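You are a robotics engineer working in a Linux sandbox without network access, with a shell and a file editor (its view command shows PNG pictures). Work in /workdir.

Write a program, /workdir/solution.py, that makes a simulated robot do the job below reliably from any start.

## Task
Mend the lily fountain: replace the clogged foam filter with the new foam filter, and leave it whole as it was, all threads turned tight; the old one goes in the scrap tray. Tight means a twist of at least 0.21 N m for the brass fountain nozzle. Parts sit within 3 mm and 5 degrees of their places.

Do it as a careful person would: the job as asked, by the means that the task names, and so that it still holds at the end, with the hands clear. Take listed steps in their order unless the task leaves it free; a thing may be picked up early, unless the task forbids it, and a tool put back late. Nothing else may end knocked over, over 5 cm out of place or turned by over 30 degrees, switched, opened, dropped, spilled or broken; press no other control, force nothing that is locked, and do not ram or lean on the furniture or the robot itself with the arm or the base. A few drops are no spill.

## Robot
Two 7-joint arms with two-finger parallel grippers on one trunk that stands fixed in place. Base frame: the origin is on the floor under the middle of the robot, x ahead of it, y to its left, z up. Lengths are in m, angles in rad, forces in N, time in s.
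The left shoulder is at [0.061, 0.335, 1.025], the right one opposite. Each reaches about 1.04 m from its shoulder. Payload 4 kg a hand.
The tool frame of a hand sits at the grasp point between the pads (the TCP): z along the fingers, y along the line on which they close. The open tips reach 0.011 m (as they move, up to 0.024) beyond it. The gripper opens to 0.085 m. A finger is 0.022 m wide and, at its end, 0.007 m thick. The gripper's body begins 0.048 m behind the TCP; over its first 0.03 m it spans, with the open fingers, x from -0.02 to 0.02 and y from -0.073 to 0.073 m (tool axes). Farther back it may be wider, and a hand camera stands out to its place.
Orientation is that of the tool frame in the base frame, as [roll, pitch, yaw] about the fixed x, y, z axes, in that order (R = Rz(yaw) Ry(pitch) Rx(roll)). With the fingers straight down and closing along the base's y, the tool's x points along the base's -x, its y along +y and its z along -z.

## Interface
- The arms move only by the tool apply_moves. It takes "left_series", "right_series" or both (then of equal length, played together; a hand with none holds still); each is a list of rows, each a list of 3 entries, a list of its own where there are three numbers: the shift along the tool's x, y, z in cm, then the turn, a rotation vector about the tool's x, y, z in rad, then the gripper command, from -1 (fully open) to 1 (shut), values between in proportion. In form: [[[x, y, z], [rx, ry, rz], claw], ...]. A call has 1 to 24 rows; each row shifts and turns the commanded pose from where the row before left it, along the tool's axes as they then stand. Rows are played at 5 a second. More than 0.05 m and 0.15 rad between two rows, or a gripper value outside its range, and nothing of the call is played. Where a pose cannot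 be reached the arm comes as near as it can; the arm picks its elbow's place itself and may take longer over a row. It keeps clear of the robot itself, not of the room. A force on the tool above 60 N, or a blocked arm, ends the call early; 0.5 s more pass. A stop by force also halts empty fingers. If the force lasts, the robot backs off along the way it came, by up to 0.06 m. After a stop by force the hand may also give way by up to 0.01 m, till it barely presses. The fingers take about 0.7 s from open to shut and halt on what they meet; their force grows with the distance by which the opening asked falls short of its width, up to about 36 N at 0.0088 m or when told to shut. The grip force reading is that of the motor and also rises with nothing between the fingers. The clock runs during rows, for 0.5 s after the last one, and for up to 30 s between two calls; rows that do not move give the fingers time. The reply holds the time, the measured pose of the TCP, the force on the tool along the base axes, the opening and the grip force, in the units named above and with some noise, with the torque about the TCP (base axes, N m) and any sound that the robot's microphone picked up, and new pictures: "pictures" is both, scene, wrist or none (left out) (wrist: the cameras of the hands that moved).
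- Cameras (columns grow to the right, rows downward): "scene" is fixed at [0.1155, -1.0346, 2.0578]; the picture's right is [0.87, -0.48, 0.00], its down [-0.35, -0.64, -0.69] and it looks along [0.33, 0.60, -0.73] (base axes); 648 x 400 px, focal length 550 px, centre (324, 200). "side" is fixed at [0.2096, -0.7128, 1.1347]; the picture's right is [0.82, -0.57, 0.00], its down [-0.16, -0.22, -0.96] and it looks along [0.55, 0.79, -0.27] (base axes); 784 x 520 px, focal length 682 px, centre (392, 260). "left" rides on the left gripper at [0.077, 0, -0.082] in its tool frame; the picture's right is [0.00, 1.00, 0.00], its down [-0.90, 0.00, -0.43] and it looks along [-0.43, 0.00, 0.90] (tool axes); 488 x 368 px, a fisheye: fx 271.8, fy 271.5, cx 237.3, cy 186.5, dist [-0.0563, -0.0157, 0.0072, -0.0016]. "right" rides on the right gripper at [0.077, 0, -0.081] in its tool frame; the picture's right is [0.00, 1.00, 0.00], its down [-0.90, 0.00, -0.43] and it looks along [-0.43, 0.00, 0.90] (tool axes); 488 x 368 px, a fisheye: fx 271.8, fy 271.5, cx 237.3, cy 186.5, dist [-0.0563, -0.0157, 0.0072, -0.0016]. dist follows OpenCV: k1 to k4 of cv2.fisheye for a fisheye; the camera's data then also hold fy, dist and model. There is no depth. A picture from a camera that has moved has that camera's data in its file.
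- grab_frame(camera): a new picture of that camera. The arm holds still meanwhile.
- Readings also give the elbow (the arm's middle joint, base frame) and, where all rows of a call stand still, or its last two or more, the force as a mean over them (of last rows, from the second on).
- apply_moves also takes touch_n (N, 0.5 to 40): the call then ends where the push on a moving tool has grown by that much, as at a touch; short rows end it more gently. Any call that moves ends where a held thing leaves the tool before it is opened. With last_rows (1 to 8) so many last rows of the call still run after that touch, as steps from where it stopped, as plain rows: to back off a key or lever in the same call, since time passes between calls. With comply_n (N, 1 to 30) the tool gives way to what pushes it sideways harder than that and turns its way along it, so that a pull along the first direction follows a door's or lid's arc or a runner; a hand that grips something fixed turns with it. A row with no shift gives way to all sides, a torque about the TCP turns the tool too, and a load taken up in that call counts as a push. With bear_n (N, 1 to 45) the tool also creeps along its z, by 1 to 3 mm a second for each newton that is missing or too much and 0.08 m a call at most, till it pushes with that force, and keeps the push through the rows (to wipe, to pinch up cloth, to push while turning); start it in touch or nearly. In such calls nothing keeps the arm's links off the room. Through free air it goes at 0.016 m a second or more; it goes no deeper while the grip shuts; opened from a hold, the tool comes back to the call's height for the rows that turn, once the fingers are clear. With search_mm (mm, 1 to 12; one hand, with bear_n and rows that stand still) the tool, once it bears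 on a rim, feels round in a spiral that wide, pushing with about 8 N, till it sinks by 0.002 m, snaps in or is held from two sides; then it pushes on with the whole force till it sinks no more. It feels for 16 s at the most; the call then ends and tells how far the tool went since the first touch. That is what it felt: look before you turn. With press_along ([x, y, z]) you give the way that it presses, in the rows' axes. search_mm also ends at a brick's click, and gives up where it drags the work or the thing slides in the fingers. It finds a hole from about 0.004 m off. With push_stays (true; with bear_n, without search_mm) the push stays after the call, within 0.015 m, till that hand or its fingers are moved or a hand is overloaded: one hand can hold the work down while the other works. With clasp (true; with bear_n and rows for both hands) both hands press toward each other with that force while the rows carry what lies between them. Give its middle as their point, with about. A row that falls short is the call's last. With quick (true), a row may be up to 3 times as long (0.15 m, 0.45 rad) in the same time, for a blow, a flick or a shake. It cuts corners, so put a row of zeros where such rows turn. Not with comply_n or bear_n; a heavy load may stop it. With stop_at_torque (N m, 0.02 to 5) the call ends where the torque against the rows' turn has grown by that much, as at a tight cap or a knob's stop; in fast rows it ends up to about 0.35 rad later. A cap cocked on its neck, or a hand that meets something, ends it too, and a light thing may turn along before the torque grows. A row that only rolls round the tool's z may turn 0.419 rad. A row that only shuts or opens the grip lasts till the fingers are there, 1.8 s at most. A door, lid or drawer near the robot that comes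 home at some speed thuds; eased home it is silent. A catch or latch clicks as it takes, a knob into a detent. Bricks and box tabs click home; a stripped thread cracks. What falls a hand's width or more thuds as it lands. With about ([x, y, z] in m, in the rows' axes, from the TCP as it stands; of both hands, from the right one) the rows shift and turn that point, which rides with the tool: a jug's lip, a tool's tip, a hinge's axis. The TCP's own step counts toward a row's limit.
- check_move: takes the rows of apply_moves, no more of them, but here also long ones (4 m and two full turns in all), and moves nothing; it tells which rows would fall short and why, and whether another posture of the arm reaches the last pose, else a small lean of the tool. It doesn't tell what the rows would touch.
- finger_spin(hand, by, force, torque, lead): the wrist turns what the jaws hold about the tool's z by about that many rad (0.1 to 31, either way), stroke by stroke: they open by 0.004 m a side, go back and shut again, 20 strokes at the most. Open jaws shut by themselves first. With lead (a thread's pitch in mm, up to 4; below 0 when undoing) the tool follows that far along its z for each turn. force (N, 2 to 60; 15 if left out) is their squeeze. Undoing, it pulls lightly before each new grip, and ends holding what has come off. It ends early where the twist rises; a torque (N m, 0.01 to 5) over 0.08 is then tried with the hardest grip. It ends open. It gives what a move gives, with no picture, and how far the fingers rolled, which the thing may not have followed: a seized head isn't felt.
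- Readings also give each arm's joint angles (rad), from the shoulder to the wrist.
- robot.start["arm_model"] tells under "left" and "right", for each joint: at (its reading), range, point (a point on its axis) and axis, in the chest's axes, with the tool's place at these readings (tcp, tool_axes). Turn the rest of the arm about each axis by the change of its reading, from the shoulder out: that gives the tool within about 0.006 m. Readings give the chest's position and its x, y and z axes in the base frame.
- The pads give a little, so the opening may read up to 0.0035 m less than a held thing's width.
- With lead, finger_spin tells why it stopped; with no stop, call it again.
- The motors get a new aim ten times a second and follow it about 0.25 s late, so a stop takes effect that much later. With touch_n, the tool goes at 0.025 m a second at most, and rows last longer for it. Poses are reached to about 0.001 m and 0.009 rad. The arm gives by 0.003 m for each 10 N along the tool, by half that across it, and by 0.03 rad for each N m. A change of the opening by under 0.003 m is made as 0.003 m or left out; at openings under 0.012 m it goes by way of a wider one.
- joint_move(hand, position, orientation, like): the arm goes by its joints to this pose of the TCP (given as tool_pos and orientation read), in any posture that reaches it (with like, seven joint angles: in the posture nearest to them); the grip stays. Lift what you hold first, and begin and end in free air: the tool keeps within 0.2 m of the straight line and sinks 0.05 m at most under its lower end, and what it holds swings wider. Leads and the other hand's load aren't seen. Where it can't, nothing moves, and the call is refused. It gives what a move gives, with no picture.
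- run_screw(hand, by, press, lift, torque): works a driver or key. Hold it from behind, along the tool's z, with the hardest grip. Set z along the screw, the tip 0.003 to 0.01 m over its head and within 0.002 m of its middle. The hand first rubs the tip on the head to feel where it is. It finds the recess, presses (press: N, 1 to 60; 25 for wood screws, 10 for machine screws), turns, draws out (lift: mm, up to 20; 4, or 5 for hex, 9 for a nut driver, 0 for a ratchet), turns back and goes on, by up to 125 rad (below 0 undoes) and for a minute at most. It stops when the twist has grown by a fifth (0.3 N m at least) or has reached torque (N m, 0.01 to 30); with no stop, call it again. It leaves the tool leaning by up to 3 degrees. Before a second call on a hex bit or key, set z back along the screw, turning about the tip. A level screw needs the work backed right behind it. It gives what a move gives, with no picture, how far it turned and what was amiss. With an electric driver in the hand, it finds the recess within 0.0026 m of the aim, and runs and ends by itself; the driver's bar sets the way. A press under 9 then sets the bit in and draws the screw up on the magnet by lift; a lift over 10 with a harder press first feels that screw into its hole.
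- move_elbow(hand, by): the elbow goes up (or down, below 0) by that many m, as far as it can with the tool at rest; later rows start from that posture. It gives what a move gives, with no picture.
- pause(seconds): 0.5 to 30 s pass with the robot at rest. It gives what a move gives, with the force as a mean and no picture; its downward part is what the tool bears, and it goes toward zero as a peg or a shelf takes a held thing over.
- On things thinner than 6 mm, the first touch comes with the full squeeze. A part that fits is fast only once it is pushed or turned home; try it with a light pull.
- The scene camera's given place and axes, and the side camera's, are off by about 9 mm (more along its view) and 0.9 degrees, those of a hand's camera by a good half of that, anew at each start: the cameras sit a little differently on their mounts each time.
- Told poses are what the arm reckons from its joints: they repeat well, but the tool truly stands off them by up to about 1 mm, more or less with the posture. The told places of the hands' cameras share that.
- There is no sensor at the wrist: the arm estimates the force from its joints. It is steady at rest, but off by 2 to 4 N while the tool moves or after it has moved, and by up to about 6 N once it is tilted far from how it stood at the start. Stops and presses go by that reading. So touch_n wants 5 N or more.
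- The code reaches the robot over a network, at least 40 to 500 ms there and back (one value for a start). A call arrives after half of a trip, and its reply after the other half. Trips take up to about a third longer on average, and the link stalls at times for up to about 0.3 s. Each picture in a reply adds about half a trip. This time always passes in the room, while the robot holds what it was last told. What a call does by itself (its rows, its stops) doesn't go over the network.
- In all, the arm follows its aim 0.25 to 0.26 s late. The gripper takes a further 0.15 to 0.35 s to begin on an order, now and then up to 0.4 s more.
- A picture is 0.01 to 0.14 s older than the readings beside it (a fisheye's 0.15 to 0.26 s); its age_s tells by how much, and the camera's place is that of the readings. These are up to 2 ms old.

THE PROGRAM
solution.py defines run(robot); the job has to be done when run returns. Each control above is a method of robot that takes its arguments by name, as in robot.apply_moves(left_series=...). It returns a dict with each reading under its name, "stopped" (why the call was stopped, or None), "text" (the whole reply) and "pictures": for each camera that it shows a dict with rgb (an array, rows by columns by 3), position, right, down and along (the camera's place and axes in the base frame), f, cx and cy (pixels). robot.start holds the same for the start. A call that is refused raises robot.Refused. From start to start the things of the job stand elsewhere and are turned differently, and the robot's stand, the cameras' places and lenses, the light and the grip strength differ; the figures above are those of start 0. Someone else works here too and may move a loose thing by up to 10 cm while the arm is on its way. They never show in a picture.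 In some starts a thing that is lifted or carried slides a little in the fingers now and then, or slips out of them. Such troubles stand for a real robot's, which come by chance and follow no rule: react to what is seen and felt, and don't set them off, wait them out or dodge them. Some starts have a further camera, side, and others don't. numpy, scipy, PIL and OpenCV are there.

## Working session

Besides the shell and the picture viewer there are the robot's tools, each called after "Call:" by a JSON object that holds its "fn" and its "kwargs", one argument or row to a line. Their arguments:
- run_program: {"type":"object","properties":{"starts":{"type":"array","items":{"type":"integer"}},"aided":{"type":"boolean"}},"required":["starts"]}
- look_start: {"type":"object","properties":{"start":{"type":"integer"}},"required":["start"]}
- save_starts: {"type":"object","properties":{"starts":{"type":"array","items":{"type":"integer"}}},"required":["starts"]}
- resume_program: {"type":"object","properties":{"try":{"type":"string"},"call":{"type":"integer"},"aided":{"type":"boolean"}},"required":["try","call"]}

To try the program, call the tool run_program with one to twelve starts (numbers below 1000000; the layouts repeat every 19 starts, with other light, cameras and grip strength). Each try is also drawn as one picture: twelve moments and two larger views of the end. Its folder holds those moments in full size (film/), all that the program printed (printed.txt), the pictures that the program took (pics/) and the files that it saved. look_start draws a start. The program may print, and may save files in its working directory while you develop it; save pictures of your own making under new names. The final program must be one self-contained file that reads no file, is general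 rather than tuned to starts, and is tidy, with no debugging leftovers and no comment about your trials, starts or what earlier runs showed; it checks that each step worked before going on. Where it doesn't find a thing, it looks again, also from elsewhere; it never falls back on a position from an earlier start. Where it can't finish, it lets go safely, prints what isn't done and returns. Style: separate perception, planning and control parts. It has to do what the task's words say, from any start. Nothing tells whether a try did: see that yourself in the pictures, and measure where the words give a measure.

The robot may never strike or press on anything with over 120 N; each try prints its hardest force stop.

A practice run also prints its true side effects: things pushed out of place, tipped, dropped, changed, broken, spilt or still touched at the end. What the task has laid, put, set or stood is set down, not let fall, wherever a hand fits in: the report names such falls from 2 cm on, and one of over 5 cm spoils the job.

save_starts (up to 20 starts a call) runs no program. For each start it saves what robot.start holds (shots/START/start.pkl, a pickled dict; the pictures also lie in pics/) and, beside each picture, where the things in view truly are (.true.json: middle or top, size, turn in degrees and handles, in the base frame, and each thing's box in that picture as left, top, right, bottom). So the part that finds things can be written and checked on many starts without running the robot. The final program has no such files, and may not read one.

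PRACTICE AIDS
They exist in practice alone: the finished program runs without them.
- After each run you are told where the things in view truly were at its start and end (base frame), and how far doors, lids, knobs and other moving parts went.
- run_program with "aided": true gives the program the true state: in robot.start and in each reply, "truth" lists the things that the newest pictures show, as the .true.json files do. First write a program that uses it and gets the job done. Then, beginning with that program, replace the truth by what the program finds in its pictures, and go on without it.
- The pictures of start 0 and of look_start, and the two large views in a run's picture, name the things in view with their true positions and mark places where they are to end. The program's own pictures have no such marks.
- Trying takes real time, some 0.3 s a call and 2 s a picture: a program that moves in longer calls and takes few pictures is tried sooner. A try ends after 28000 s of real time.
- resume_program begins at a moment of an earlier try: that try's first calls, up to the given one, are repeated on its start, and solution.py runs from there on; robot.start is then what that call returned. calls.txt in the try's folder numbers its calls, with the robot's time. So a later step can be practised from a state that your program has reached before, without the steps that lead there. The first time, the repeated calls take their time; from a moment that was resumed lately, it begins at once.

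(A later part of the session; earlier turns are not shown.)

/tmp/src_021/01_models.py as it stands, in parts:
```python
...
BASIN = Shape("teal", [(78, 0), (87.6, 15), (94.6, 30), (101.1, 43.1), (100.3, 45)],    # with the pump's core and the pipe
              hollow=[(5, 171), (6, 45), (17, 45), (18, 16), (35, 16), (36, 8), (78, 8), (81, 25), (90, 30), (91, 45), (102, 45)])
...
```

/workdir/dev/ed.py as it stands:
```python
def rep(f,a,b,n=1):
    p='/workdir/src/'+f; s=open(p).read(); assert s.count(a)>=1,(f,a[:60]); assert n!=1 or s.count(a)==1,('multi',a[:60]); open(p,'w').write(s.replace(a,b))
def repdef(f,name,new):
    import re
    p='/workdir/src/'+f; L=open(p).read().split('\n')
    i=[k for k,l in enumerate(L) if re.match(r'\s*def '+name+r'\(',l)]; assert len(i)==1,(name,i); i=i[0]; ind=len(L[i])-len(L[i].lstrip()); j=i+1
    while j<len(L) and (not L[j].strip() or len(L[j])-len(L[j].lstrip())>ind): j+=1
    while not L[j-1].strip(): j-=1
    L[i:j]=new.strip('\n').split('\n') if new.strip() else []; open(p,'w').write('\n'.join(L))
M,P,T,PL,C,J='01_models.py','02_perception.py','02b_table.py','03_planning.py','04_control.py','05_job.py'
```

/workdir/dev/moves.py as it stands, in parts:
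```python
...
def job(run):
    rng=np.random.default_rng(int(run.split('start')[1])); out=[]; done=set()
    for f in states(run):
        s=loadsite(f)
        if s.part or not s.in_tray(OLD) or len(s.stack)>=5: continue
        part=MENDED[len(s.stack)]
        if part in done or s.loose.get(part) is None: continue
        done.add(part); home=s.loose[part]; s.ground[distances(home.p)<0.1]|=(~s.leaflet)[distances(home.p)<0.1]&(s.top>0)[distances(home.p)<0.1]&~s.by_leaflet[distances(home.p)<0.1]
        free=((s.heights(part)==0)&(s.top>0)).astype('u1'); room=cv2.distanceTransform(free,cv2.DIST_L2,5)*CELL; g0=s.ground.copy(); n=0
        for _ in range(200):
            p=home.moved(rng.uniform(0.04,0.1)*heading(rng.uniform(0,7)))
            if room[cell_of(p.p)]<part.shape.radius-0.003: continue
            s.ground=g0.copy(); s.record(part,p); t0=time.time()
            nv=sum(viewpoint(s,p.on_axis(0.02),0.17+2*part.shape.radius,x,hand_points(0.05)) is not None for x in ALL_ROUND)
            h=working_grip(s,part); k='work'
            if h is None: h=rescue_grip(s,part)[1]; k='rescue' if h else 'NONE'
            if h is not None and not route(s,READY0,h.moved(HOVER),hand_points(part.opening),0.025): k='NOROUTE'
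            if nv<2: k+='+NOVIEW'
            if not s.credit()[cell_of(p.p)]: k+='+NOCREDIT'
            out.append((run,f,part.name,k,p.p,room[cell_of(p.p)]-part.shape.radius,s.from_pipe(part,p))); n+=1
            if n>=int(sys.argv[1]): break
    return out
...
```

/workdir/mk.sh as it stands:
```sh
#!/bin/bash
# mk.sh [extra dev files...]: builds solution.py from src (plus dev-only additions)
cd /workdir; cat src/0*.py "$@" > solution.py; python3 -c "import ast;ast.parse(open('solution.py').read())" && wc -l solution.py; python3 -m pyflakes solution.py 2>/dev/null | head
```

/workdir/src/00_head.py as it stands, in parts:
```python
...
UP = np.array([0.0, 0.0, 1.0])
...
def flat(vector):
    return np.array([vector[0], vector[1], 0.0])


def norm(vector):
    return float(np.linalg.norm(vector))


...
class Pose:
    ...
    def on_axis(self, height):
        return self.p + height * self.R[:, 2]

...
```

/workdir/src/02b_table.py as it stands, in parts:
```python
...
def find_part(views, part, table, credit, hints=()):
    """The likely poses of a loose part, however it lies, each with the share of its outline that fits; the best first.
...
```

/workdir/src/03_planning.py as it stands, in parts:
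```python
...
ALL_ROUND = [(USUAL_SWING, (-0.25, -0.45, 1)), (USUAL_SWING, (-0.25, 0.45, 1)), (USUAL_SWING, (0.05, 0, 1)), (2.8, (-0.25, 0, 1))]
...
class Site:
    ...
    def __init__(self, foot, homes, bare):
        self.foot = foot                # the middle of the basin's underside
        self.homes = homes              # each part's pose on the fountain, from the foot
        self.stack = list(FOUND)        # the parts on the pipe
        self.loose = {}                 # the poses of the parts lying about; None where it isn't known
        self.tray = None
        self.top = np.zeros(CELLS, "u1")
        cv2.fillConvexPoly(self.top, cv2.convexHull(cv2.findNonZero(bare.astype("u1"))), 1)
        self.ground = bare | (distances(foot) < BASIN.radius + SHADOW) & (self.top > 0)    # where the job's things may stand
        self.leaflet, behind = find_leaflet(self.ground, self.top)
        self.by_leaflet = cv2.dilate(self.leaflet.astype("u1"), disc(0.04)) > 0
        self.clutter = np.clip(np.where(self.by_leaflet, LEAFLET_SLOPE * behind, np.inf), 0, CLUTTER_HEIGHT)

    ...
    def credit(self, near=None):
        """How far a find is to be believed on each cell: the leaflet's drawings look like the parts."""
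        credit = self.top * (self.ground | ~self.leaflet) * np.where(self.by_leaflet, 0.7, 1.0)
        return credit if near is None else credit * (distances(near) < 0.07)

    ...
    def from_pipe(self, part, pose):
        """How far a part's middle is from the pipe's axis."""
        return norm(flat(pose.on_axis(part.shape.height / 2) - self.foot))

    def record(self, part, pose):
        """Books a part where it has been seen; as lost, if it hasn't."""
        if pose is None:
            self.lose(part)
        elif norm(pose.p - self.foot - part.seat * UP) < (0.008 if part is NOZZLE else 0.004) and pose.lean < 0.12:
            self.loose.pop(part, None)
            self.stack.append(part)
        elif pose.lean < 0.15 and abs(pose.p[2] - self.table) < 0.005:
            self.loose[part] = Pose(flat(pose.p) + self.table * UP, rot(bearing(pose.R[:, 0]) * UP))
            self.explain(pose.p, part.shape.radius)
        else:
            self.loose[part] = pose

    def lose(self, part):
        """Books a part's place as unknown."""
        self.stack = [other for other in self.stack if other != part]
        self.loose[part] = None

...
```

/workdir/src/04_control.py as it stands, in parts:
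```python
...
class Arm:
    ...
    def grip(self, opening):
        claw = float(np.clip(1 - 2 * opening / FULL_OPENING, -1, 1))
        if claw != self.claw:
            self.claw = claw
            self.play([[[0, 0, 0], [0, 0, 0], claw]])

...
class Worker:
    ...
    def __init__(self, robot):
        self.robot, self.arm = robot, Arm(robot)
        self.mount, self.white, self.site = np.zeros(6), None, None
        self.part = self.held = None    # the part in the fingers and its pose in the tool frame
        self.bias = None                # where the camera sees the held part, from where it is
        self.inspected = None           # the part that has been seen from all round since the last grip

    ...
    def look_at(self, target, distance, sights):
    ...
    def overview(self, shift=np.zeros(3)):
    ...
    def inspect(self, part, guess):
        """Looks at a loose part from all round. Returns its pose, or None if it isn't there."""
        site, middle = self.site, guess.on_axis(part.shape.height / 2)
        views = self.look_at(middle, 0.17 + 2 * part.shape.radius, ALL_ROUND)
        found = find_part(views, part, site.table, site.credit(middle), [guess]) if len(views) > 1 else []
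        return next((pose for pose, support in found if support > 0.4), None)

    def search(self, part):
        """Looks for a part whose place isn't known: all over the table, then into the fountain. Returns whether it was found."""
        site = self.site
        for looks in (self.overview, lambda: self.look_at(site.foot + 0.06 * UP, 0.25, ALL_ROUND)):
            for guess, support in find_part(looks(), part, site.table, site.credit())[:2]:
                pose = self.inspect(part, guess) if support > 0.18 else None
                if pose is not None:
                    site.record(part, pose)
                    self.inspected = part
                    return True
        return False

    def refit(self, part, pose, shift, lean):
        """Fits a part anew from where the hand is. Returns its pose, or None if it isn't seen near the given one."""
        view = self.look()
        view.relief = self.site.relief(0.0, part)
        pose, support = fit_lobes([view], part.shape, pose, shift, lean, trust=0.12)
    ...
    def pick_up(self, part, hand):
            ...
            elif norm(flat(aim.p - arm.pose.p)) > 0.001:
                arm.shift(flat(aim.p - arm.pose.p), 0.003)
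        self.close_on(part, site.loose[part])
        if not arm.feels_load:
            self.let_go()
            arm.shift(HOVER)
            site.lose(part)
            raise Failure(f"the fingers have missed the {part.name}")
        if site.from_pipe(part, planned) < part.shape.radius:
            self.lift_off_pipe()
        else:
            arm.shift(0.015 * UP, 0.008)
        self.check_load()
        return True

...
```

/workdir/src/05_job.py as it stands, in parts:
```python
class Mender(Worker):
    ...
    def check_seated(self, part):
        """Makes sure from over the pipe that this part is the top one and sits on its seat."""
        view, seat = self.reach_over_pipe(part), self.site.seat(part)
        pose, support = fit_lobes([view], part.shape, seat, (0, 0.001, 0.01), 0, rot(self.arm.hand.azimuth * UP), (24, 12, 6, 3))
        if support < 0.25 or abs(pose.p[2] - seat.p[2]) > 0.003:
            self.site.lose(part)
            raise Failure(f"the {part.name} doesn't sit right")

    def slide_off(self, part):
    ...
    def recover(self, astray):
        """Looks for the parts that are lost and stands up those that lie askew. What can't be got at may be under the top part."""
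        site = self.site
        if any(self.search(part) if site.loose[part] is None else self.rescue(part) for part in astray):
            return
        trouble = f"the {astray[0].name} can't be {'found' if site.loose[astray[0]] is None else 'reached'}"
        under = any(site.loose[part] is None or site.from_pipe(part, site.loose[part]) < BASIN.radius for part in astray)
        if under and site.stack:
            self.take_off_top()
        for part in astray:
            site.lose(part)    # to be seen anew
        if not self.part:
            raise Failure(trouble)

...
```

```bash
cd /workdir; python3 - <<'E'
exec(open('dev/ed.py').read())
rep(PL,'''        self.tray = None
        self.top =''','''        self.last = {}                  # where each part was last seen or let go
        self.tray = None
        self.top =''')
rep(PL,'''        if pose is None:
            self.lose(part)
        elif norm(pose.p - self.foot''','''        if pose is None:
            return self.lose(part)
        self.last[part] = pose.on_axis(part.shape.height / 2)
        if norm(pose.p - self.foot''')
repdef(PL,'from_pipe','''    def from_pipe(self, part):
        """How far from the pipe's axis a part was last seen."""
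        return norm(flat(self.last.get(part, self.foot) - self.foot))
''')
rep(C,'''        if site.from_pipe(part, planned) < part.shape.radius:''','''        if site.from_pipe(part) < part.shape.radius:''')
repdef(C,'search','''    def search(self, part):
        """Looks for a lost part all over the table, into the fountain and round its last place. Returns whether it was found."""
        site = self.site
        targets = [None, site.foot + 0.06 * UP]
        if site.from_pipe(part) > BASIN.radius:
            targets.append(flat(site.last[part]) + site.table * UP)
        for target in targets:
            views = self.overview() if target is None else self.look_at(target, 0.25, ALL_ROUND)
            for guess, support in find_part(views, part, site.table, site.credit())[:2]:
                pose = self.inspect(part, guess) if support > 0.18 else None
                if pose is not None:
                    site.record(part, pose)
                    self.inspected = part
                    return True
        return False
''')
rep(C,'''        self.part = self.held = None
        self.arm.grip(width + 0.009)
''','''        self.site.last[self.part] = pose.p
        self.part = self.held = None
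        self.arm.grip(width + 0.009)
''')
rep(J,'''        under = any(site.loose[part] is None or site.from_pipe(part, site.loose[part]) < BASIN.radius for part in astray)
        if under and site.stack:
''','''        if site.stack and any(site.from_pipe(part) < BASIN.radius + 0.03 for part in astray):
''')
rep(J,'''            self.site.lose(part)
        self.arm.grip((part''','''            self.site.lose(part)
            self.site.last[part] = self.arm.pose.p
        self.arm.grip((part''')
rep('../dev/moves.py','s.from_pipe(part,p)','s.from_pipe(part)')
E
grep -n 'from_pipe' src/*.py; ./mk.sh dev/wrap.py
```

```text
src/03_planning.py:81:    def from_pipe(self, part):
src/04_control.py:268:        if site.from_pipe(part) > BASIN.radius:
src/04_control.py:371:        if site.from_pipe(part) < part.shape.radius:
src/05_job.py:286:        if site.stack and any(site.from_pipe(part) < BASIN.radius + 0.03 for part in astray):
1952 solution.py
```

Call:
{"fn": "run_program", "kwargs": {
  "starts": [336,337,338,339,340,341,342,343,344,345,346,347]
}}

```text
start 336: the program ran to its end; ended at 683 s after 383 calls; force stops 0; side effects: none; picture: runs/026_start336/film.png
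truly, at the start (base frame, m): fountain basin middle [0.599, 0.169, 0.826], turned -83.0 degrees; new foam filter middle [0.557, 0.448, 0.752], turned -46.0 degrees; pump cover middle [0.599, 0.169, 0.785], turned -83.0 degrees; large lily dish middle [0.599, 0.169, 0.836], turned -83.0 degrees; small lily dish middle [0.599, 0.169, 0.879], turned -83.0 degrees; brass fountain nozzle middle [0.599, 0.169, 0.916], turned -83.0 degrees; scrap top [0.61, -0.077, 0.744], turned -74.0 degrees; scrap tray middle [0.61, -0.077, 0.751], turned -74.0 degrees
truly, at the end (base frame, m): fountain basin middle [0.599, 0.169, 0.826], turned -83.0 degrees; new foam filter middle [0.598, 0.169, 0.768], turned -73.0 degrees; pump cover middle [0.598, 0.169, 0.785], turned -82.0 degrees; large lily dish middle [0.598, 0.169, 0.836], turned -83.0 degrees; small lily dish middle [0.598, 0.169, 0.879], turned -82.0 degrees; brass fountain nozzle middle [0.599, 0.169, 0.916], turned 41.0 degrees; clogged foam filter middle [0.611, -0.075, 0.756], turned -102.0 degrees; scrap top [0.61, -0.077, 0.744], turned -74.0 degrees; scrap tray middle [0.61, -0.077, 0.751], turned -74.0 degrees
The fountain is mended and the clogged filter is in the scrap tray.

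start 337: the program ran to its end; ended at 435 s after 252 calls; force stops 0; side effects: none; picture: runs/026_start337/film.png
truly, at the start (base frame, m): fountain basin middle [0.58, 0.045, 0.826], turned -109.0 degrees; new foam filter middle [0.654, 0.25, 0.752], turned -17.0 degrees; pump cover middle [0.58, 0.045, 0.785], turned -109.0 degrees; large lily dish middle [0.58, 0.045, 0.836], turned -109.0 degrees; small lily dish middle [0.58, 0.045, 0.879], turned -109.0 degrees; brass fountain nozzle middle [0.58, 0.045, 0.916], turned -109.0 degrees; scrap top [0.581, -0.184, 0.744], turned -88.0 degrees; scrap tray middle [0.581, -0.184, 0.751], turned -88.0 degrees
truly, at the end (base frame, m): fountain basin middle [0.58, 0.045, 0.826], turned -109.0 degrees; new foam filter middle [0.654, 0.25, 0.752], turned -17.0 degrees; pump cover middle [0.58, 0.045, 0.785], turned -109.0 degrees; large lily dish middle [0.58, 0.045, 0.836], turned -109.0 degrees; small lily dish middle [0.58, 0.045, 0.879], turned -109.0 degrees; brass fountain nozzle middle [0.58, 0.045, 0.916], turned -109.0 degrees; scrap top [0.581, -0.184, 0.744], turned -88.0 degrees
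Trying again: the new filter can't be reached.
Trying again: the new filter can't be found.
Trying again: the new filter can't be found.
Trying again: the new filter can't be found.
Trying again: the new filter can't be found.
The work had to stop: the new filter can't be found.
Not done: the clogged filter isn't in the scrap tray; the new filter isn't on the fountain; the nozzle isn't screwed tight.

start 338: the program ran to its end; ended at 627 s after 390 calls; force stops 0; side effects: none; picture: runs/026_start338/film.png
truly, at the start (base frame, m): fountain basin middle [0.571, 0.136, 0.826], turned -116.0 degrees; new foam filter middle [0.659, 0.346, 0.752], turned -113.0 degrees; pump cover middle [0.571, 0.136, 0.785], turned -116.0 degrees; large lily dish middle [0.571, 0.136, 0.836], turned -116.0 degrees; small lily dish middle [0.571, 0.136, 0.879], turned -116.0 degrees; brass fountain nozzle middle [0.571, 0.136, 0.916], turned -116.0 degrees; scrap top [0.491, -0.091, 0.744], turned -93.0 degrees; scrap tray middle [0.491, -0.091, 0.751], turned -93.0 degrees
truly, at the end (base frame, m): fountain basin middle [0.571, 0.136, 0.826], turned -116.0 degrees; new foam filter middle [0.57, 0.136, 0.768], turned -132.0 degrees; pump cover middle [0.57, 0.136, 0.785], turned -117.0 degrees; large lily dish middle [0.571, 0.135, 0.836], turned -115.0 degrees; small lily dish middle [0.57, 0.135, 0.879], turned -113.0 degrees; brass fountain nozzle middle [0.571, 0.136, 0.916], turned -24.0 degrees; clogged foam filter middle [0.489, -0.091, 0.756], turned -139.0 degrees; scrap top [0.491, -0.091, 0.744], turned -93.0 degrees; scrap tray middle [0.491, -0.091, 0.751], turned -93.0 degrees
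The fountain is mended and the clogged filter is in the scrap tray.

start 339: the program ran to its end; ended at 799 s after 413 calls; force stops 0; side effects: none; picture: runs/026_start339/film.png
truly, at the start (base frame, m): fountain basin middle [0.499, 0.042, 0.826], turned -81.0 degrees; new foam filter middle [0.445, 0.299, 0.752], turned 89.0 degrees; pump cover middle [0.499, 0.042, 0.785], turned -81.0 degrees; large lily dish middle [0.499, 0.042, 0.836], turned -81.0 degrees; small lily dish middle [0.499, 0.042, 0.879], turned -81.0 degrees; brass fountain nozzle middle [0.499, 0.042, 0.916], turned -81.0 degrees; scrap top [0.533, -0.21, 0.744], turned -119.0 degrees; scrap tray middle [0.533, -0.21, 0.751], turned -119.0 degrees; lily fountain leaflet middle [0.75, 0.031, 0.873], turned -89.0 degrees
truly, at the end (base frame, m): fountain basin middle [0.499, 0.042, 0.826], turned -81.0 degrees; new foam filter middle [0.499, 0.042, 0.768], turned 36.0 degrees; pump cover middle [0.499, 0.042, 0.785], turned -80.0 degrees; large lily dish middle [0.499, 0.041, 0.836], turned -81.0 degrees; small lily dish middle [0.499, 0.042, 0.879], turned -128.0 degrees; brass fountain nozzle middle [0.499, 0.042, 0.916], turned -35.0 degrees; clogged foam filter middle [0.531, -0.208, 0.756], turned -97.0 degrees; scrap top [0.533, -0.21, 0.744], turned -119.0 degrees; lily fountain leaflet middle [0.75, 0.031, 0.873], turned -89.0 degrees
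The small dish has slipped out of the fingers.
The fountain is mended and the clogged filter is in the scrap tray.

start 340: the program ran to its end; ended at 583 s after 384 calls; force stops 0; side effects: none; picture: runs/026_start340/film.png
truly, at the start (base frame, m): fountain basin middle [0.576, 0.163, 0.826], turned -97.0 degrees; new foam filter middle [0.442, 0.367, 0.752], turned 77.0 degrees; pump cover middle [0.576, 0.163, 0.785], turned -97.0 degrees; large lily dish middle [0.576, 0.163, 0.836], turned -97.0 degrees; small lily dish middle [0.576, 0.163, 0.879], turned -97.0 degrees; brass fountain nozzle middle [0.576, 0.163, 0.916], turned -97.0 degrees; scrap top [0.516, -0.084, 0.744], turned -117.0 degrees; scrap tray middle [0.516, -0.084, 0.751], turned -117.0 degrees
truly, at the end (base frame, m): fountain basin middle [0.576, 0.162, 0.826], turned -97.0 degrees; new foam filter middle [0.575, 0.162, 0.768], turned 22.0 degrees; pump cover middle [0.575, 0.162, 0.785], turned -98.0 degrees; large lily dish middle [0.576, 0.163, 0.836], turned -97.0 degrees; small lily dish middle [0.576, 0.163, 0.879], turned -98.0 degrees; brass fountain nozzle middle [0.576, 0.162, 0.916], turned 4.0 degrees; clogged foam filter middle [0.517, -0.085, 0.756], turned -121.0 degrees; scrap top [0.516, -0.084, 0.744], turned -117.0 degrees; scrap tray middle [0.516, -0.084, 0.751], turned -117.0 degrees
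The fountain is mended and the clogged filter is in the scrap tray.

start 341: the program ran to its end; ended at 691 s after 382 calls; force stops 0; side effects: none; picture: runs/026_start341/film.png
truly, at the start (base frame, m): fountain basin middle [0.56, 0.197, 0.826], turned -52.0 degrees; new foam filter middle [0.609, 0.439, 0.752], turned -14.0 degrees; pump cover middle [0.56, 0.197, 0.785], turned -52.0 degrees; large lily dish middle [0.56, 0.197, 0.836], turned -52.0 degrees; small lily dish middle [0.56, 0.197, 0.879], turned -52.0 degrees; brass fountain nozzle middle [0.56, 0.197, 0.916], turned -52.0 degrees; scrap top [0.455, -0.061, 0.744], turned -63.0 degrees; scrap tray middle [0.455, -0.061, 0.751], turned -63.0 degrees
truly, at the end (base frame, m): fountain basin middle [0.56, 0.197, 0.826], turned -52.0 degrees; new foam filter middle [0.559, 0.197, 0.768], turned -36.0 degrees; pump cover middle [0.559, 0.197, 0.785], turned -51.0 degrees; large lily dish middle [0.56, 0.197, 0.836], turned -52.0 degrees; small lily dish middle [0.56, 0.197, 0.879], turned -51.0 degrees; brass fountain nozzle middle [0.56, 0.197, 0.916], turned -130.0 degrees; clogged foam filter middle [0.457, -0.068, 0.756], turned -81.0 degrees; scrap top [0.455, -0.061, 0.744], turned -63.0 degrees; scrap tray middle [0.455, -0.061, 0.751], turned -63.0 degrees
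The fountain is mended and the clogged filter is in the scrap tray.

start 342: the program ran to its end; ended at 637 s after 402 calls; force stops 0; side effects: none; picture: runs/026_start342/film.png
truly, at the start (base frame, m): fountain basin middle [0.623, -0.028, 0.826], turned -83.0 degrees; new foam filter middle [0.694, 0.311, 0.752], turned -90.0 degrees; pump cover middle [0.623, -0.028, 0.785], turned -83.0 degrees; large lily dish middle [0.623, -0.028, 0.836], turned -83.0 degrees; small lily dish middle [0.623, -0.028, 0.879], turned -83.0 degrees; brass fountain nozzle middle [0.623, -0.028, 0.916], turned -83.0 degrees; scrap top [0.722, -0.259, 0.744], turned -58.0 degrees
truly, at the end (base frame, m): fountain basin middle [0.624, -0.029, 0.826], turned -83.0 degrees; new foam filter middle [0.623, -0.028, 0.768], turned -117.0 degrees; pump cover middle [0.624, -0.028, 0.785], turned -82.0 degrees; large lily dish middle [0.624, -0.029, 0.836], turned -83.0 degrees; small lily dish middle [0.624, -0.028, 0.879], turned -83.0 degrees; brass fountain nozzle middle [0.624, -0.029, 0.916], turned -61.0 degrees; clogged foam filter middle [0.724, -0.257, 0.756], turned -92.0 degrees; scrap top [0.722, -0.259, 0.744], turned -58.0 degrees
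The large dish has slipped out of the fingers.
The fountain is mended and the clogged filter is in the scrap tray.

start 343: the program ran to its end; ended at 654 s after 359 calls; force stops 0; side effects: none; picture: runs/026_start343/film.png
truly, at the start (base frame, m): fountain basin middle [0.634, 0.16, 0.826], turned -126.0 degrees; new foam filter middle [0.676, 0.371, 0.752], turned 122.0 degrees; pump cover middle [0.634, 0.16, 0.785], turned -126.0 degrees; large lily dish middle [0.634, 0.16, 0.836], turned -126.0 degrees; small lily dish middle [0.634, 0.16, 0.879], turned -126.0 degrees; brass fountain nozzle middle [0.634, 0.16, 0.916], turned -126.0 degrees; scrap top [0.611, -0.083, 0.744], turned -106.0 degrees; scrap tray middle [0.611, -0.083, 0.751], turned -106.0 degrees
truly, at the end (base frame, m): fountain basin middle [0.634, 0.16, 0.826], turned -126.0 degrees; new foam filter middle [0.634, 0.16, 0.768], turned 101.0 degrees; pump cover middle [0.633, 0.16, 0.785], turned -126.0 degrees; large lily dish middle [0.634, 0.16, 0.836], turned -134.0 degrees; small lily dish middle [0.634, 0.16, 0.879], turned -127.0 degrees; brass fountain nozzle middle [0.634, 0.16, 0.916], turned 52.0 degrees; clogged foam filter middle [0.612, -0.084, 0.756], turned -146.0 degrees; scrap top [0.611, -0.083, 0.744], turned -106.0 degrees; scrap tray middle [0.611, -0.083, 0.751], turned -106.0 degrees
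The fountain is mended and the clogged filter is in the scrap tray.

start 344: the program ran to its end; ended at 749 s after 407 calls; force stops 0; side effects: none; picture: runs/026_start344/film.png
truly, at the start (base frame, m): fountain basin middle [0.732, 0.145, 0.826], turned -88.0 degrees; new foam filter middle [0.564, 0.368, 0.752], turned 5.0 degrees; pump cover middle [0.732, 0.145, 0.785], turned -88.0 degrees; large lily dish middle [0.732, 0.145, 0.836], turned -88.0 degrees; small lily dish middle [0.732, 0.145, 0.879], turned -88.0 degrees; brass fountain nozzle middle [0.732, 0.145, 0.916], turned -88.0 degrees; scrap top [0.738, -0.079, 0.744], turned -92.0 degrees; scrap tray middle [0.738, -0.079, 0.751], turned -92.0 degrees
truly, at the end (base frame, m): fountain basin middle [0.732, 0.145, 0.826], turned -88.0 degrees; new foam filter middle [0.731, 0.145, 0.768], turned -6.0 degrees; pump cover middle [0.732, 0.146, 0.785], turned -91.0 degrees; large lily dish middle [0.732, 0.146, 0.836], turned -89.0 degrees; small lily dish middle [0.732, 0.145, 0.879], turned -88.0 degrees; brass fountain nozzle middle [0.732, 0.145, 0.916], turned -32.0 degrees; clogged foam filter middle [0.737, -0.08, 0.756], turned -104.0 degrees; scrap top [0.738, -0.079, 0.744], turned -92.0 degrees
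The large dish has slipped out of the fingers.
The fountain is mended and the clogged filter is in the scrap tray.

start 345: the program ran to its end; ended at 584 s after 351 calls; force stops 0; side effects: none; picture: runs/026_start345/film.png
truly, at the start (base frame, m): fountain basin middle [0.712, 0.136, 0.826], turned -60.0 degrees; new foam filter middle [0.707, 0.409, 0.752], turned -63.0 degrees; pump cover middle [0.712, 0.136, 0.785], turned -60.0 degrees; large lily dish middle [0.712, 0.136, 0.836], turned -60.0 degrees; small lily dish middle [0.712, 0.136, 0.879], turned -60.0 degrees; brass fountain nozzle middle [0.712, 0.136, 0.916], turned -60.0 degrees; scrap top [0.794, -0.12, 0.744], turned -127.0 degrees
truly, at the end (base frame, m): fountain basin middle [0.712, 0.135, 0.826], turned -60.0 degrees; new foam filter middle [0.71, 0.135, 0.768], turned -89.0 degrees; pump cover middle [0.711, 0.135, 0.785], turned -60.0 degrees; large lily dish middle [0.712, 0.136, 0.836], turned -61.0 degrees; small lily dish middle [0.712, 0.135, 0.879], turned -60.0 degrees; brass fountain nozzle middle [0.712, 0.135, 0.916], turned 24.0 degrees; clogged foam filter middle [0.79, -0.118, 0.756], turned -75.0 degrees; scrap top [0.794, -0.12, 0.744], turned -127.0 degrees
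The fountain is mended and the clogged filter is in the scrap tray.

start 346: the program ran to its end; ended at 629 s after 380 calls; force stops 0; side effects: none; picture: runs/026_start346/film.png
truly, at the start (base frame, m): fountain basin middle [0.579, 0.007, 0.826], turned -86.0 degrees; new foam filter middle [0.464, 0.182, 0.752], turned -88.0 degrees; pump cover middle [0.579, 0.007, 0.785], turned -86.0 degrees; large lily dish middle [0.579, 0.007, 0.836], turned -86.0 degrees; small lily dish middle [0.579, 0.007, 0.879], turned -86.0 degrees; brass fountain nozzle middle [0.579, 0.007, 0.916], turned -86.0 degrees; scrap top [0.576, -0.212, 0.744], turned -92.0 degrees; scrap tray middle [0.576, -0.212, 0.751], turned -92.0 degrees
truly, at the end (base frame, m): fountain basin middle [0.579, 0.007, 0.826], turned -86.0 degrees; new foam filter middle [0.579, 0.008, 0.768], turned -112.0 degrees; pump cover middle [0.579, 0.007, 0.785], turned -85.0 degrees; large lily dish middle [0.58, 0.007, 0.836], turned -85.0 degrees; small lily dish middle [0.579, 0.007, 0.879], turned -84.0 degrees; brass fountain nozzle middle [0.579, 0.007, 0.916], turned 101.0 degrees; clogged foam filter middle [0.58, -0.213, 0.756], turned -99.0 degrees; scrap top [0.576, -0.212, 0.744], turned -92.0 degrees
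The fountain is mended and the clogged filter is in the scrap tray.

start 347: the program ran to its end; ended at 581 s after 365 calls; force stops 0; side effects: none; picture: runs/026_start347/film.png
truly, at the start (base frame, m): fountain basin middle [0.562, 0.024, 0.826], turned -127.0 degrees; new foam filter middle [0.563, 0.263, 0.752], turned -62.0 degrees; pump cover middle [0.562, 0.024, 0.785], turned -127.0 degrees; large lily dish middle [0.562, 0.024, 0.836], turned -127.0 degrees; small lily dish middle [0.562, 0.024, 0.879], turned -127.0 degrees; brass fountain nozzle middle [0.562, 0.024, 0.916], turned -127.0 degrees; scrap top [0.661, -0.262, 0.744], turned -81.0 degrees; lily fountain leaflet middle [0.878, 0.058, 0.873], turned -85.0 degrees; scrap tray middle [0.661, -0.262, 0.751], turned -81.0 degrees
truly, at the end (base frame, m): fountain basin middle [0.562, 0.024, 0.826], turned -127.0 degrees; new foam filter middle [0.561, 0.024, 0.768], turned -84.0 degrees; pump cover middle [0.561, 0.025, 0.785], turned -127.0 degrees; large lily dish middle [0.562, 0.024, 0.836], turned -127.0 degrees; small lily dish middle [0.562, 0.024, 0.879], turned -128.0 degrees; brass fountain nozzle middle [0.562, 0.024, 0.916], turned 37.0 degrees; clogged foam filter middle [0.661, -0.261, 0.756], turned -140.0 degrees; scrap top [0.661, -0.262, 0.744], turned -81.0 degrees
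The fountain is mended and the clogged filter is in the scrap tray.
```

```bash
cd /workdir; ls runs | tail -20; ls runs/026_start337; cat dev/ev.sh; dev/ev.sh 026_start337 60
```

```text
025_start328
025_start329
025_start330
025_start331
025_start332
025_start333
025_start334
025_start335
026_start336
026_start337
026_start338
026_start339
026_start340
026_start341
026_start342
026_start343
026_start344
026_start345
026_start346
026_start347
calls.txt
film
film.png
log.txt
pics
printed.txt
snap_001_look_past_load_left.pkl
snap_002_look_past_load_left.pkl
snap_003_look_past_load_left.pkl
snap_004_survey_left.pkl
snap_005_survey_left.pkl
snap_006_survey_left.pkl
snap_007_look_past_load_left.pkl
snap_008_look_past_load_left.pkl
snap_009_look_past_load_left.pkl
snap_010_look_past_load_left.pkl
snap_011_look_past_load_left.pkl
snap_012_look_past_load_left.pkl
snap_013_look_past_load_left.pkl
snap_014_look_past_load_left.pkl
snap_015_look_past_load_left.pkl
snap_016_look_past_load_left.pkl
snap_017_look_past_load_left.pkl
snap_018_look_past_load_left.pkl
snap_019_look_past_load_left.pkl
snap_020_look_past_load_left.pkl
snap_021_look_past_load_left.pkl
snap_022_look_past_load_left.pkl
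snap_023_look_past_load_left.pkl
snap_024_look_past_load_left.pkl
snap_025_look_past_load_left.pkl
snap_026_look_past_load_left.pkl
snap_027_look_past_load_left.pkl
snap_028_look_past_load_left.pkl
snap_029_look_past_load_left.pkl
snap_030_look_past_load_left.pkl
snap_031_look_past_load_left.pkl
snap_032_look_past_load_left.pkl
snap_033_look_past_load_left.pkl
snap_034_look_past_load_left.pkl
snap_035_look_past_load_left.pkl
snap_036_look_past_load_left.pkl
snap_037_look_past_load_left.pkl
snap_038_look_past_load_left.pkl
snap_039_look_past_load_left.pkl
snap_040_look_past_load_left.pkl
snap_041_look_past_load_left.pkl
snap_042_look_past_load_left.pkl
snap_043_look_past_load_left.pkl
snap_044_look_past_load_left.pkl
snap_045_look_past_load_left.pkl
snap_046_look_past_load_left.pkl
snap_047_look_past_load_left.pkl
snap_048_look_past_load_left.pkl
snap_049_look_past_load_left.pkl
snap_050_look_past_load_left.pkl
snap_051_look_past_load_left.pkl
snap_052_look_past_load_left.pkl
snap_053_look_past_load_left.pkl
snap_054_look_past_load_left.pkl
snap_055_look_past_load_left.pkl
snap_056_look_past_load_left.pkl
snap_057_look_past_load_left.pkl
snap_058_look_past_load_left.pkl
snap_059_look_past_load_left.pkl
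snap_060_look_past_load_left.pkl
snap_061_look_past_load_left.pkl
snap_062_look_past_load_left.pkl
snap_063_look_past_load_left.pkl
snap_064_look_past_load_left.pkl
snap_065_look_past_load_left.pkl
snap_066_look_past_load_left.pkl
snap_067_look_past_load_left.pkl
snap_068_look_past_load_left.pkl
snap_069_look_past_load_left.pkl
snap_070_look_past_load_left.pkl
snap_071_look_past_load_left.pkl
snap_072_look_past_load_left.pkl
snap_073_look_past_load_left.pkl
snap_074_look_past_load_left.pkl
snap_075_look_past_load_left.pkl
snap_076_look_past_load_left.pkl
snap_077_look_past_load_left.pkl
snap_078_look_past_load_left.pkl
snap_079_look_past_load_left.pkl
snap_080_look_past_load_left.pkl
solution.py
state_019.pkl
state_028.pkl
state_078.pkl
state_119.pkl
state_160.pkl
state_210.pkl
#!/bin/bash
# ev.sh run [max]: the events after the first drop or loss
n=$(grep -n 'DROP\|!step' runs/$1/log.txt | head -1 | cut -d: -f1); sed -n "$n,\$p" runs/$1/log.txt | grep 'find_part\|=inspect\|STEP\|!step\|=still\|=check_load\|TOUCH\|changed by' | sed 's/loose.*//; s/ q \[.*//; s/  */ /g; s/stack.*//' | cut -c1-150 | head -${2:-20}
 !step Failure("the new filter can't be reached")
 =step STEP call 28 hold None 
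 find_part in search: []
 find_part in search: []
 find_part in search: [([635.0, 245.0, 758.0], 0.99, 0.18)]
 find_part in inspect: [([636.0, 245.0, 755.0], 0.91, 0.26)]
 =inspect new filter False guess final 
 !step Failure("the new filter can't be found")
 =step STEP call 78 hold None 
 find_part in search: []
 find_part in search: []
 find_part in search: [([639.0, 248.0, 759.0], 0.87, 0.15)]
 !step Failure("the new filter can't be found")
 =step STEP call 119 hold None 
 find_part in search: []
 find_part in search: []
 find_part in search: [([631.0, 218.0, 765.0], 1.4, 0.14)]
 !step Failure("the new filter can't be found")
 =step STEP call 160 hold None 
 find_part in search: []
 find_part in search: [([644.0, 231.0, 751.0], 0.51, 0.35)]
 find_part in inspect: [([636.0, 253.0, 756.0], 0.84, 0.16)]
 =inspect new filter False guess final 
 find_part in search: []
 !step Failure("the new filter can't be found")
 =step STEP call 210 hold None 
 find_part in search: []
 find_part in search: []
 find_part in search: [([653.0, 249.0, 738.0], 0.02, 0.44), ([639.0, 274.0, 781.0], 0.92, 0.16)]
 find_part in inspect: [([636.0, 245.0, 754.0], 0.88, 0.23)]
 =inspect new filter False guess final 
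 !step Failure("the new filter can't be found")
```

```bash
cd /workdir; cat src/02b_table.py
```

```text
CELL, CORNER, CELLS = 0.0025, np.array([0.1, -0.8]), (480, 720)    # a grid over the table; rows go along x
GRID = CORNER + CELL * np.dstack(np.indices(CELLS))


def cell_of(points):
    return tuple(np.clip(np.round((points[..., i] - CORNER[i]) / CELL).astype(int), 0, CELLS[i] - 1) for i in (0, 1))


def grid_points(height):
    return np.dstack([GRID, np.full(CELLS, height)])


def distances(point):
    """How far each cell is from a point, on the level."""
    return np.hypot(GRID[..., 0] - point[0], GRID[..., 1] - point[1])


def disc(radius):
    size = 2 * round(radius / CELL) + 1
    return cv2.getStructuringElement(cv2.MORPH_ELLIPSE, (size, size))


def slopes(image):
    """How fast an image changes from row to row and from column to column."""
    return [cv2.Sobel(image, cv2.CV_32F, *order) / 8 for order in ((0, 1), (1, 0))]


def bare_table(views, foot):
    """The grid cells where the smooth, pale surface on which the fountain stands is seen."""
    points = grid_points(foot[2])
    around = abs(distances(foot) - 0.18) < 0.05
    bare = np.zeros(CELLS, bool)
    for view in views:
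        a, b, brightness, _ = view.chroma
        smooth = np.hypot(*slopes(np.log(view.image))).mean(2) < 0.022
        pale = (np.hypot(a, b) < 0.13) & (brightness > 0.55) & ~view.hidden
        _, regions = cv2.connectedComponents(cv2.erode((smooth & pale).astype("u1"), np.ones((3, 3))), connectivity=4)
        uv = view.project(points)
        regions = cv2.remap(regions.astype("f4"), uv.astype("f4"), None, cv2.INTER_NEAREST).astype(int) * view.sees(uv)
        counts = np.bincount(regions[around & (regions > 0)], minlength=1)
        if counts.max() > 0.22 * around.sum():
            bare |= regions == counts.argmax()
    return cv2.morphologyEx(bare.astype("u1"), cv2.MORPH_CLOSE, disc(0.015)) > 0


def find_leaflet(ground, top):
    """The cells that the leaflet, the one large thing on the table, takes up or hides; and how far each cell is behind its foot."""
    large = cv2.morphologyEx((~ground).astype("u1"), cv2.MORPH_OPEN, disc(0.07)) * cv2.erode(top, disc(0.015))
    count, regions, stats, _ = cv2.connectedComponentsWithStats(large)
    areas = stats[:, cv2.CC_STAT_AREA] * (np.arange(count) > 0) * CELL ** 2
    if areas.max() < 0.03:
        return np.zeros(CELLS, bool), np.zeros(CELLS)
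    leaflet = regions == areas.argmax()
    columns = np.flatnonzero(leaflet.any(0))
    x, y = GRID[leaflet.argmax(0)[columns], columns].T
    front = x < x.min() + 0.13
    slope, offset = siegelslopes(x[front], y[front])
    behind = GRID[..., 0] - offset - slope * GRID[..., 1] - 0.004    # the table doesn't look bare right up to an edge
    return leaflet & (behind > 0), behind


def tray_places(bare, foot):
    """Points of the grid where a thing of the tray's size is surrounded by bare table."""
    ring = (disc(0.115) - np.pad(disc(0.09), round(0.025 / CELL))).astype("f4")
    surrounded = cv2.filter2D(bare.astype("f4"), -1, ring / ring.sum()) > 0.5
    return grid_points(foot[2])[surrounded & ~bare & (distances(foot) > BASIN.radius + TRAY[1] / 2)]


def find_tray(views, places):
    """The tray's pose, by the upper and lower edges of its four walls, or None. Its middle is at one of the places."""
    if not len(places):
        return None
    table = places[0, 2]
    maps = []
    for view, height in itertools.product(views, (TRAY_FLOOR / 2, TRAY[2])):
        uv = view.project(grid_points(table + height))
        maps.append((*slopes(np.log(sample(view.image.mean(2), uv))), view.sees(uv)))
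    along = np.linspace(-0.4, 0.4, 8)[:, None]
    best, best_score = None, 0.25
    for turn in np.arange(0, math.pi, math.pi / 36):
        walls = []
        for k in range(4):
            out, lengthwise = heading(turn + k * math.pi / 2), heading(turn + (k + 1) * math.pi / 2)
            cells = cell_of(places[:, None] + (TRAY[k % 2] / 2 - 0.0015) * out + TRAY[1 - k % 2] * along * lengthwise)
            total = count = 0
            for by_x, by_y, seen in maps:
                slope = np.stack([by_x[cells], by_y[cells]], -1)
                edge = np.clip((abs(slope @ out[:2]) - 2 * abs(slope @ lengthwise[:2])) / 0.06, 0, 1)
                total, count = total + (edge * seen[cells]).sum(1), count + seen[cells].sum(1)
            walls.append(total / np.maximum(count, len(along)))
        scores = np.sort(walls, axis=0).T @ [0.35, 0.3, 0.2, 0.15]    # the faintest wall counts most
        if scores.max() > best_score:
            best, best_score = Pose(places[scores.argmax()], rot(turn * UP)), scores.max()
    return best


def likely_middles(views, shape, table, credit):
    """Believable points to which patches of a shape's colour lead, those on which most views agree first."""
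    points = crossings(views, shape.colour)
    for view in views:
        points += [view.pose.p + ray * (table + shape.height / 2 - view.pose.p[2]) / ray[2]
                   for ray in view.patches(shape.colour) if ray[2] < -0.25]
    points = [point for point in points if credit[cell_of(point)] and -0.015 < point[2] - table < 0.21]
    middles = []
    for point in sorted(points, key=lambda point: -sum(norm(point - other) < 0.012 for other in points)):
        if all(norm(point - middle) > 0.018 for middle in middles):
            middles.append(point)
    return middles


def bore_shows(views, shape, pose):
    """How plainly the views show a dark, round bore where this pose has its mouth, from 0 to 1."""
    if shape.mouths is None:
        return 0.0
    around = np.array([heading(k * math.pi / 12) for k in range(24)])
    total = 0.0
    for view in views:
        sight = view.pose.p - pose.p
        facing = pose.R[:, 2] @ sight / norm(sight)
        if not -0.7 < facing < 0.4:
            mouth = shape.mouths[int(facing > 0)] * UP
            inner, outer = sample(view.chroma[2], view.project(pose.apply(mouth + np.array([0.0025 * around, 0.011 * around]))))
            total += ramp(np.log(outer.min() / np.median(inner)), 0.05, 0.3)
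    return total / len(views)


def find_part(views, part, table, credit, hints=()):
    """The likely poses of a loose part, however it lies, each with the share of its outline that fits; the best first.

    That share is scaled by the credit of the part's cell.
    """
    shape, over = part.shape, rot([math.pi, 0, 0])
    turns = [np.eye(3), over] + [rot(lean * math.pi / 4 * heading(k * math.pi / 4)) for lean in (1, 2, 3) for k in range(8)]

    def lowest(pose):
        return pose.apply(shape.points)[:, 2].min() - table

    def merit(result):
        """A squat part's outline is much the same at two leans and either way up, so other signs count too."""
        pose, support = result
        stance = 0.04 * (abs(pose.R[2, 2]) > 0.99) + 0.06 * (pose.R[2, 2] > 0)
        return support * credit[cell_of(pose.p)] * (1 + 0.6 * bore_shows(views, shape, pose)) + stance + 20 * min(lowest(pose) + 0.003, 0)

    def ranked(fits):
        return sorted(((pose, support) for pose, support in fits if credit[cell_of(pose.p)] and -0.008 < lowest(pose) < 0.18),
                      key=merit, reverse=True)

    fits = [fit_lobes(views, shape, hint, 0.005, 0.2) for hint in hints]
    for middle in likely_middles(views, shape, table, credit)[:5]:
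        rough = ranked(fit(views, shape, Pose(middle - shape.bulk * turn[:, 2], turn), 0.01, 0.3, spans=(14, 8, 4)) for turn in turns)
        guesses = [pose for pose, _ in rough[:3]] + [pose @ Pose(2 * shape.bulk * UP, over) for pose, _ in rough[:1]]
        fits += ranked(fit_lobes(views, shape, pose, 0.005, 0.2) for pose in guesses)[:1]
    found = []
    for pose, support in ranked(fits):
        if part in (OLD, NEW) and pose.lean > math.pi / 2:    # a filter's two ends are alike
            pose = pose @ Pose(shape.height * UP, over)
        if all(norm(pose.p - other.p) > 0.05 for other, _ in found):
            found.append((pose, support * credit[cell_of(pose.p)]))
    return found


def find_basin(views, near, reach):
    """The foot of the basin within reach of a point on the table, or None."""
    steps = np.arange(-reach, reach + 1e-6, 0.03)
    fits = [fit(views, BASIN, Pose(near + (x, y, 0)), (0.02, 0.02, 0)) for x in steps for y in steps]
    pose, support = max(fits, key=lambda result: result[1])
    return pose.p if support > 0.25 else None
```

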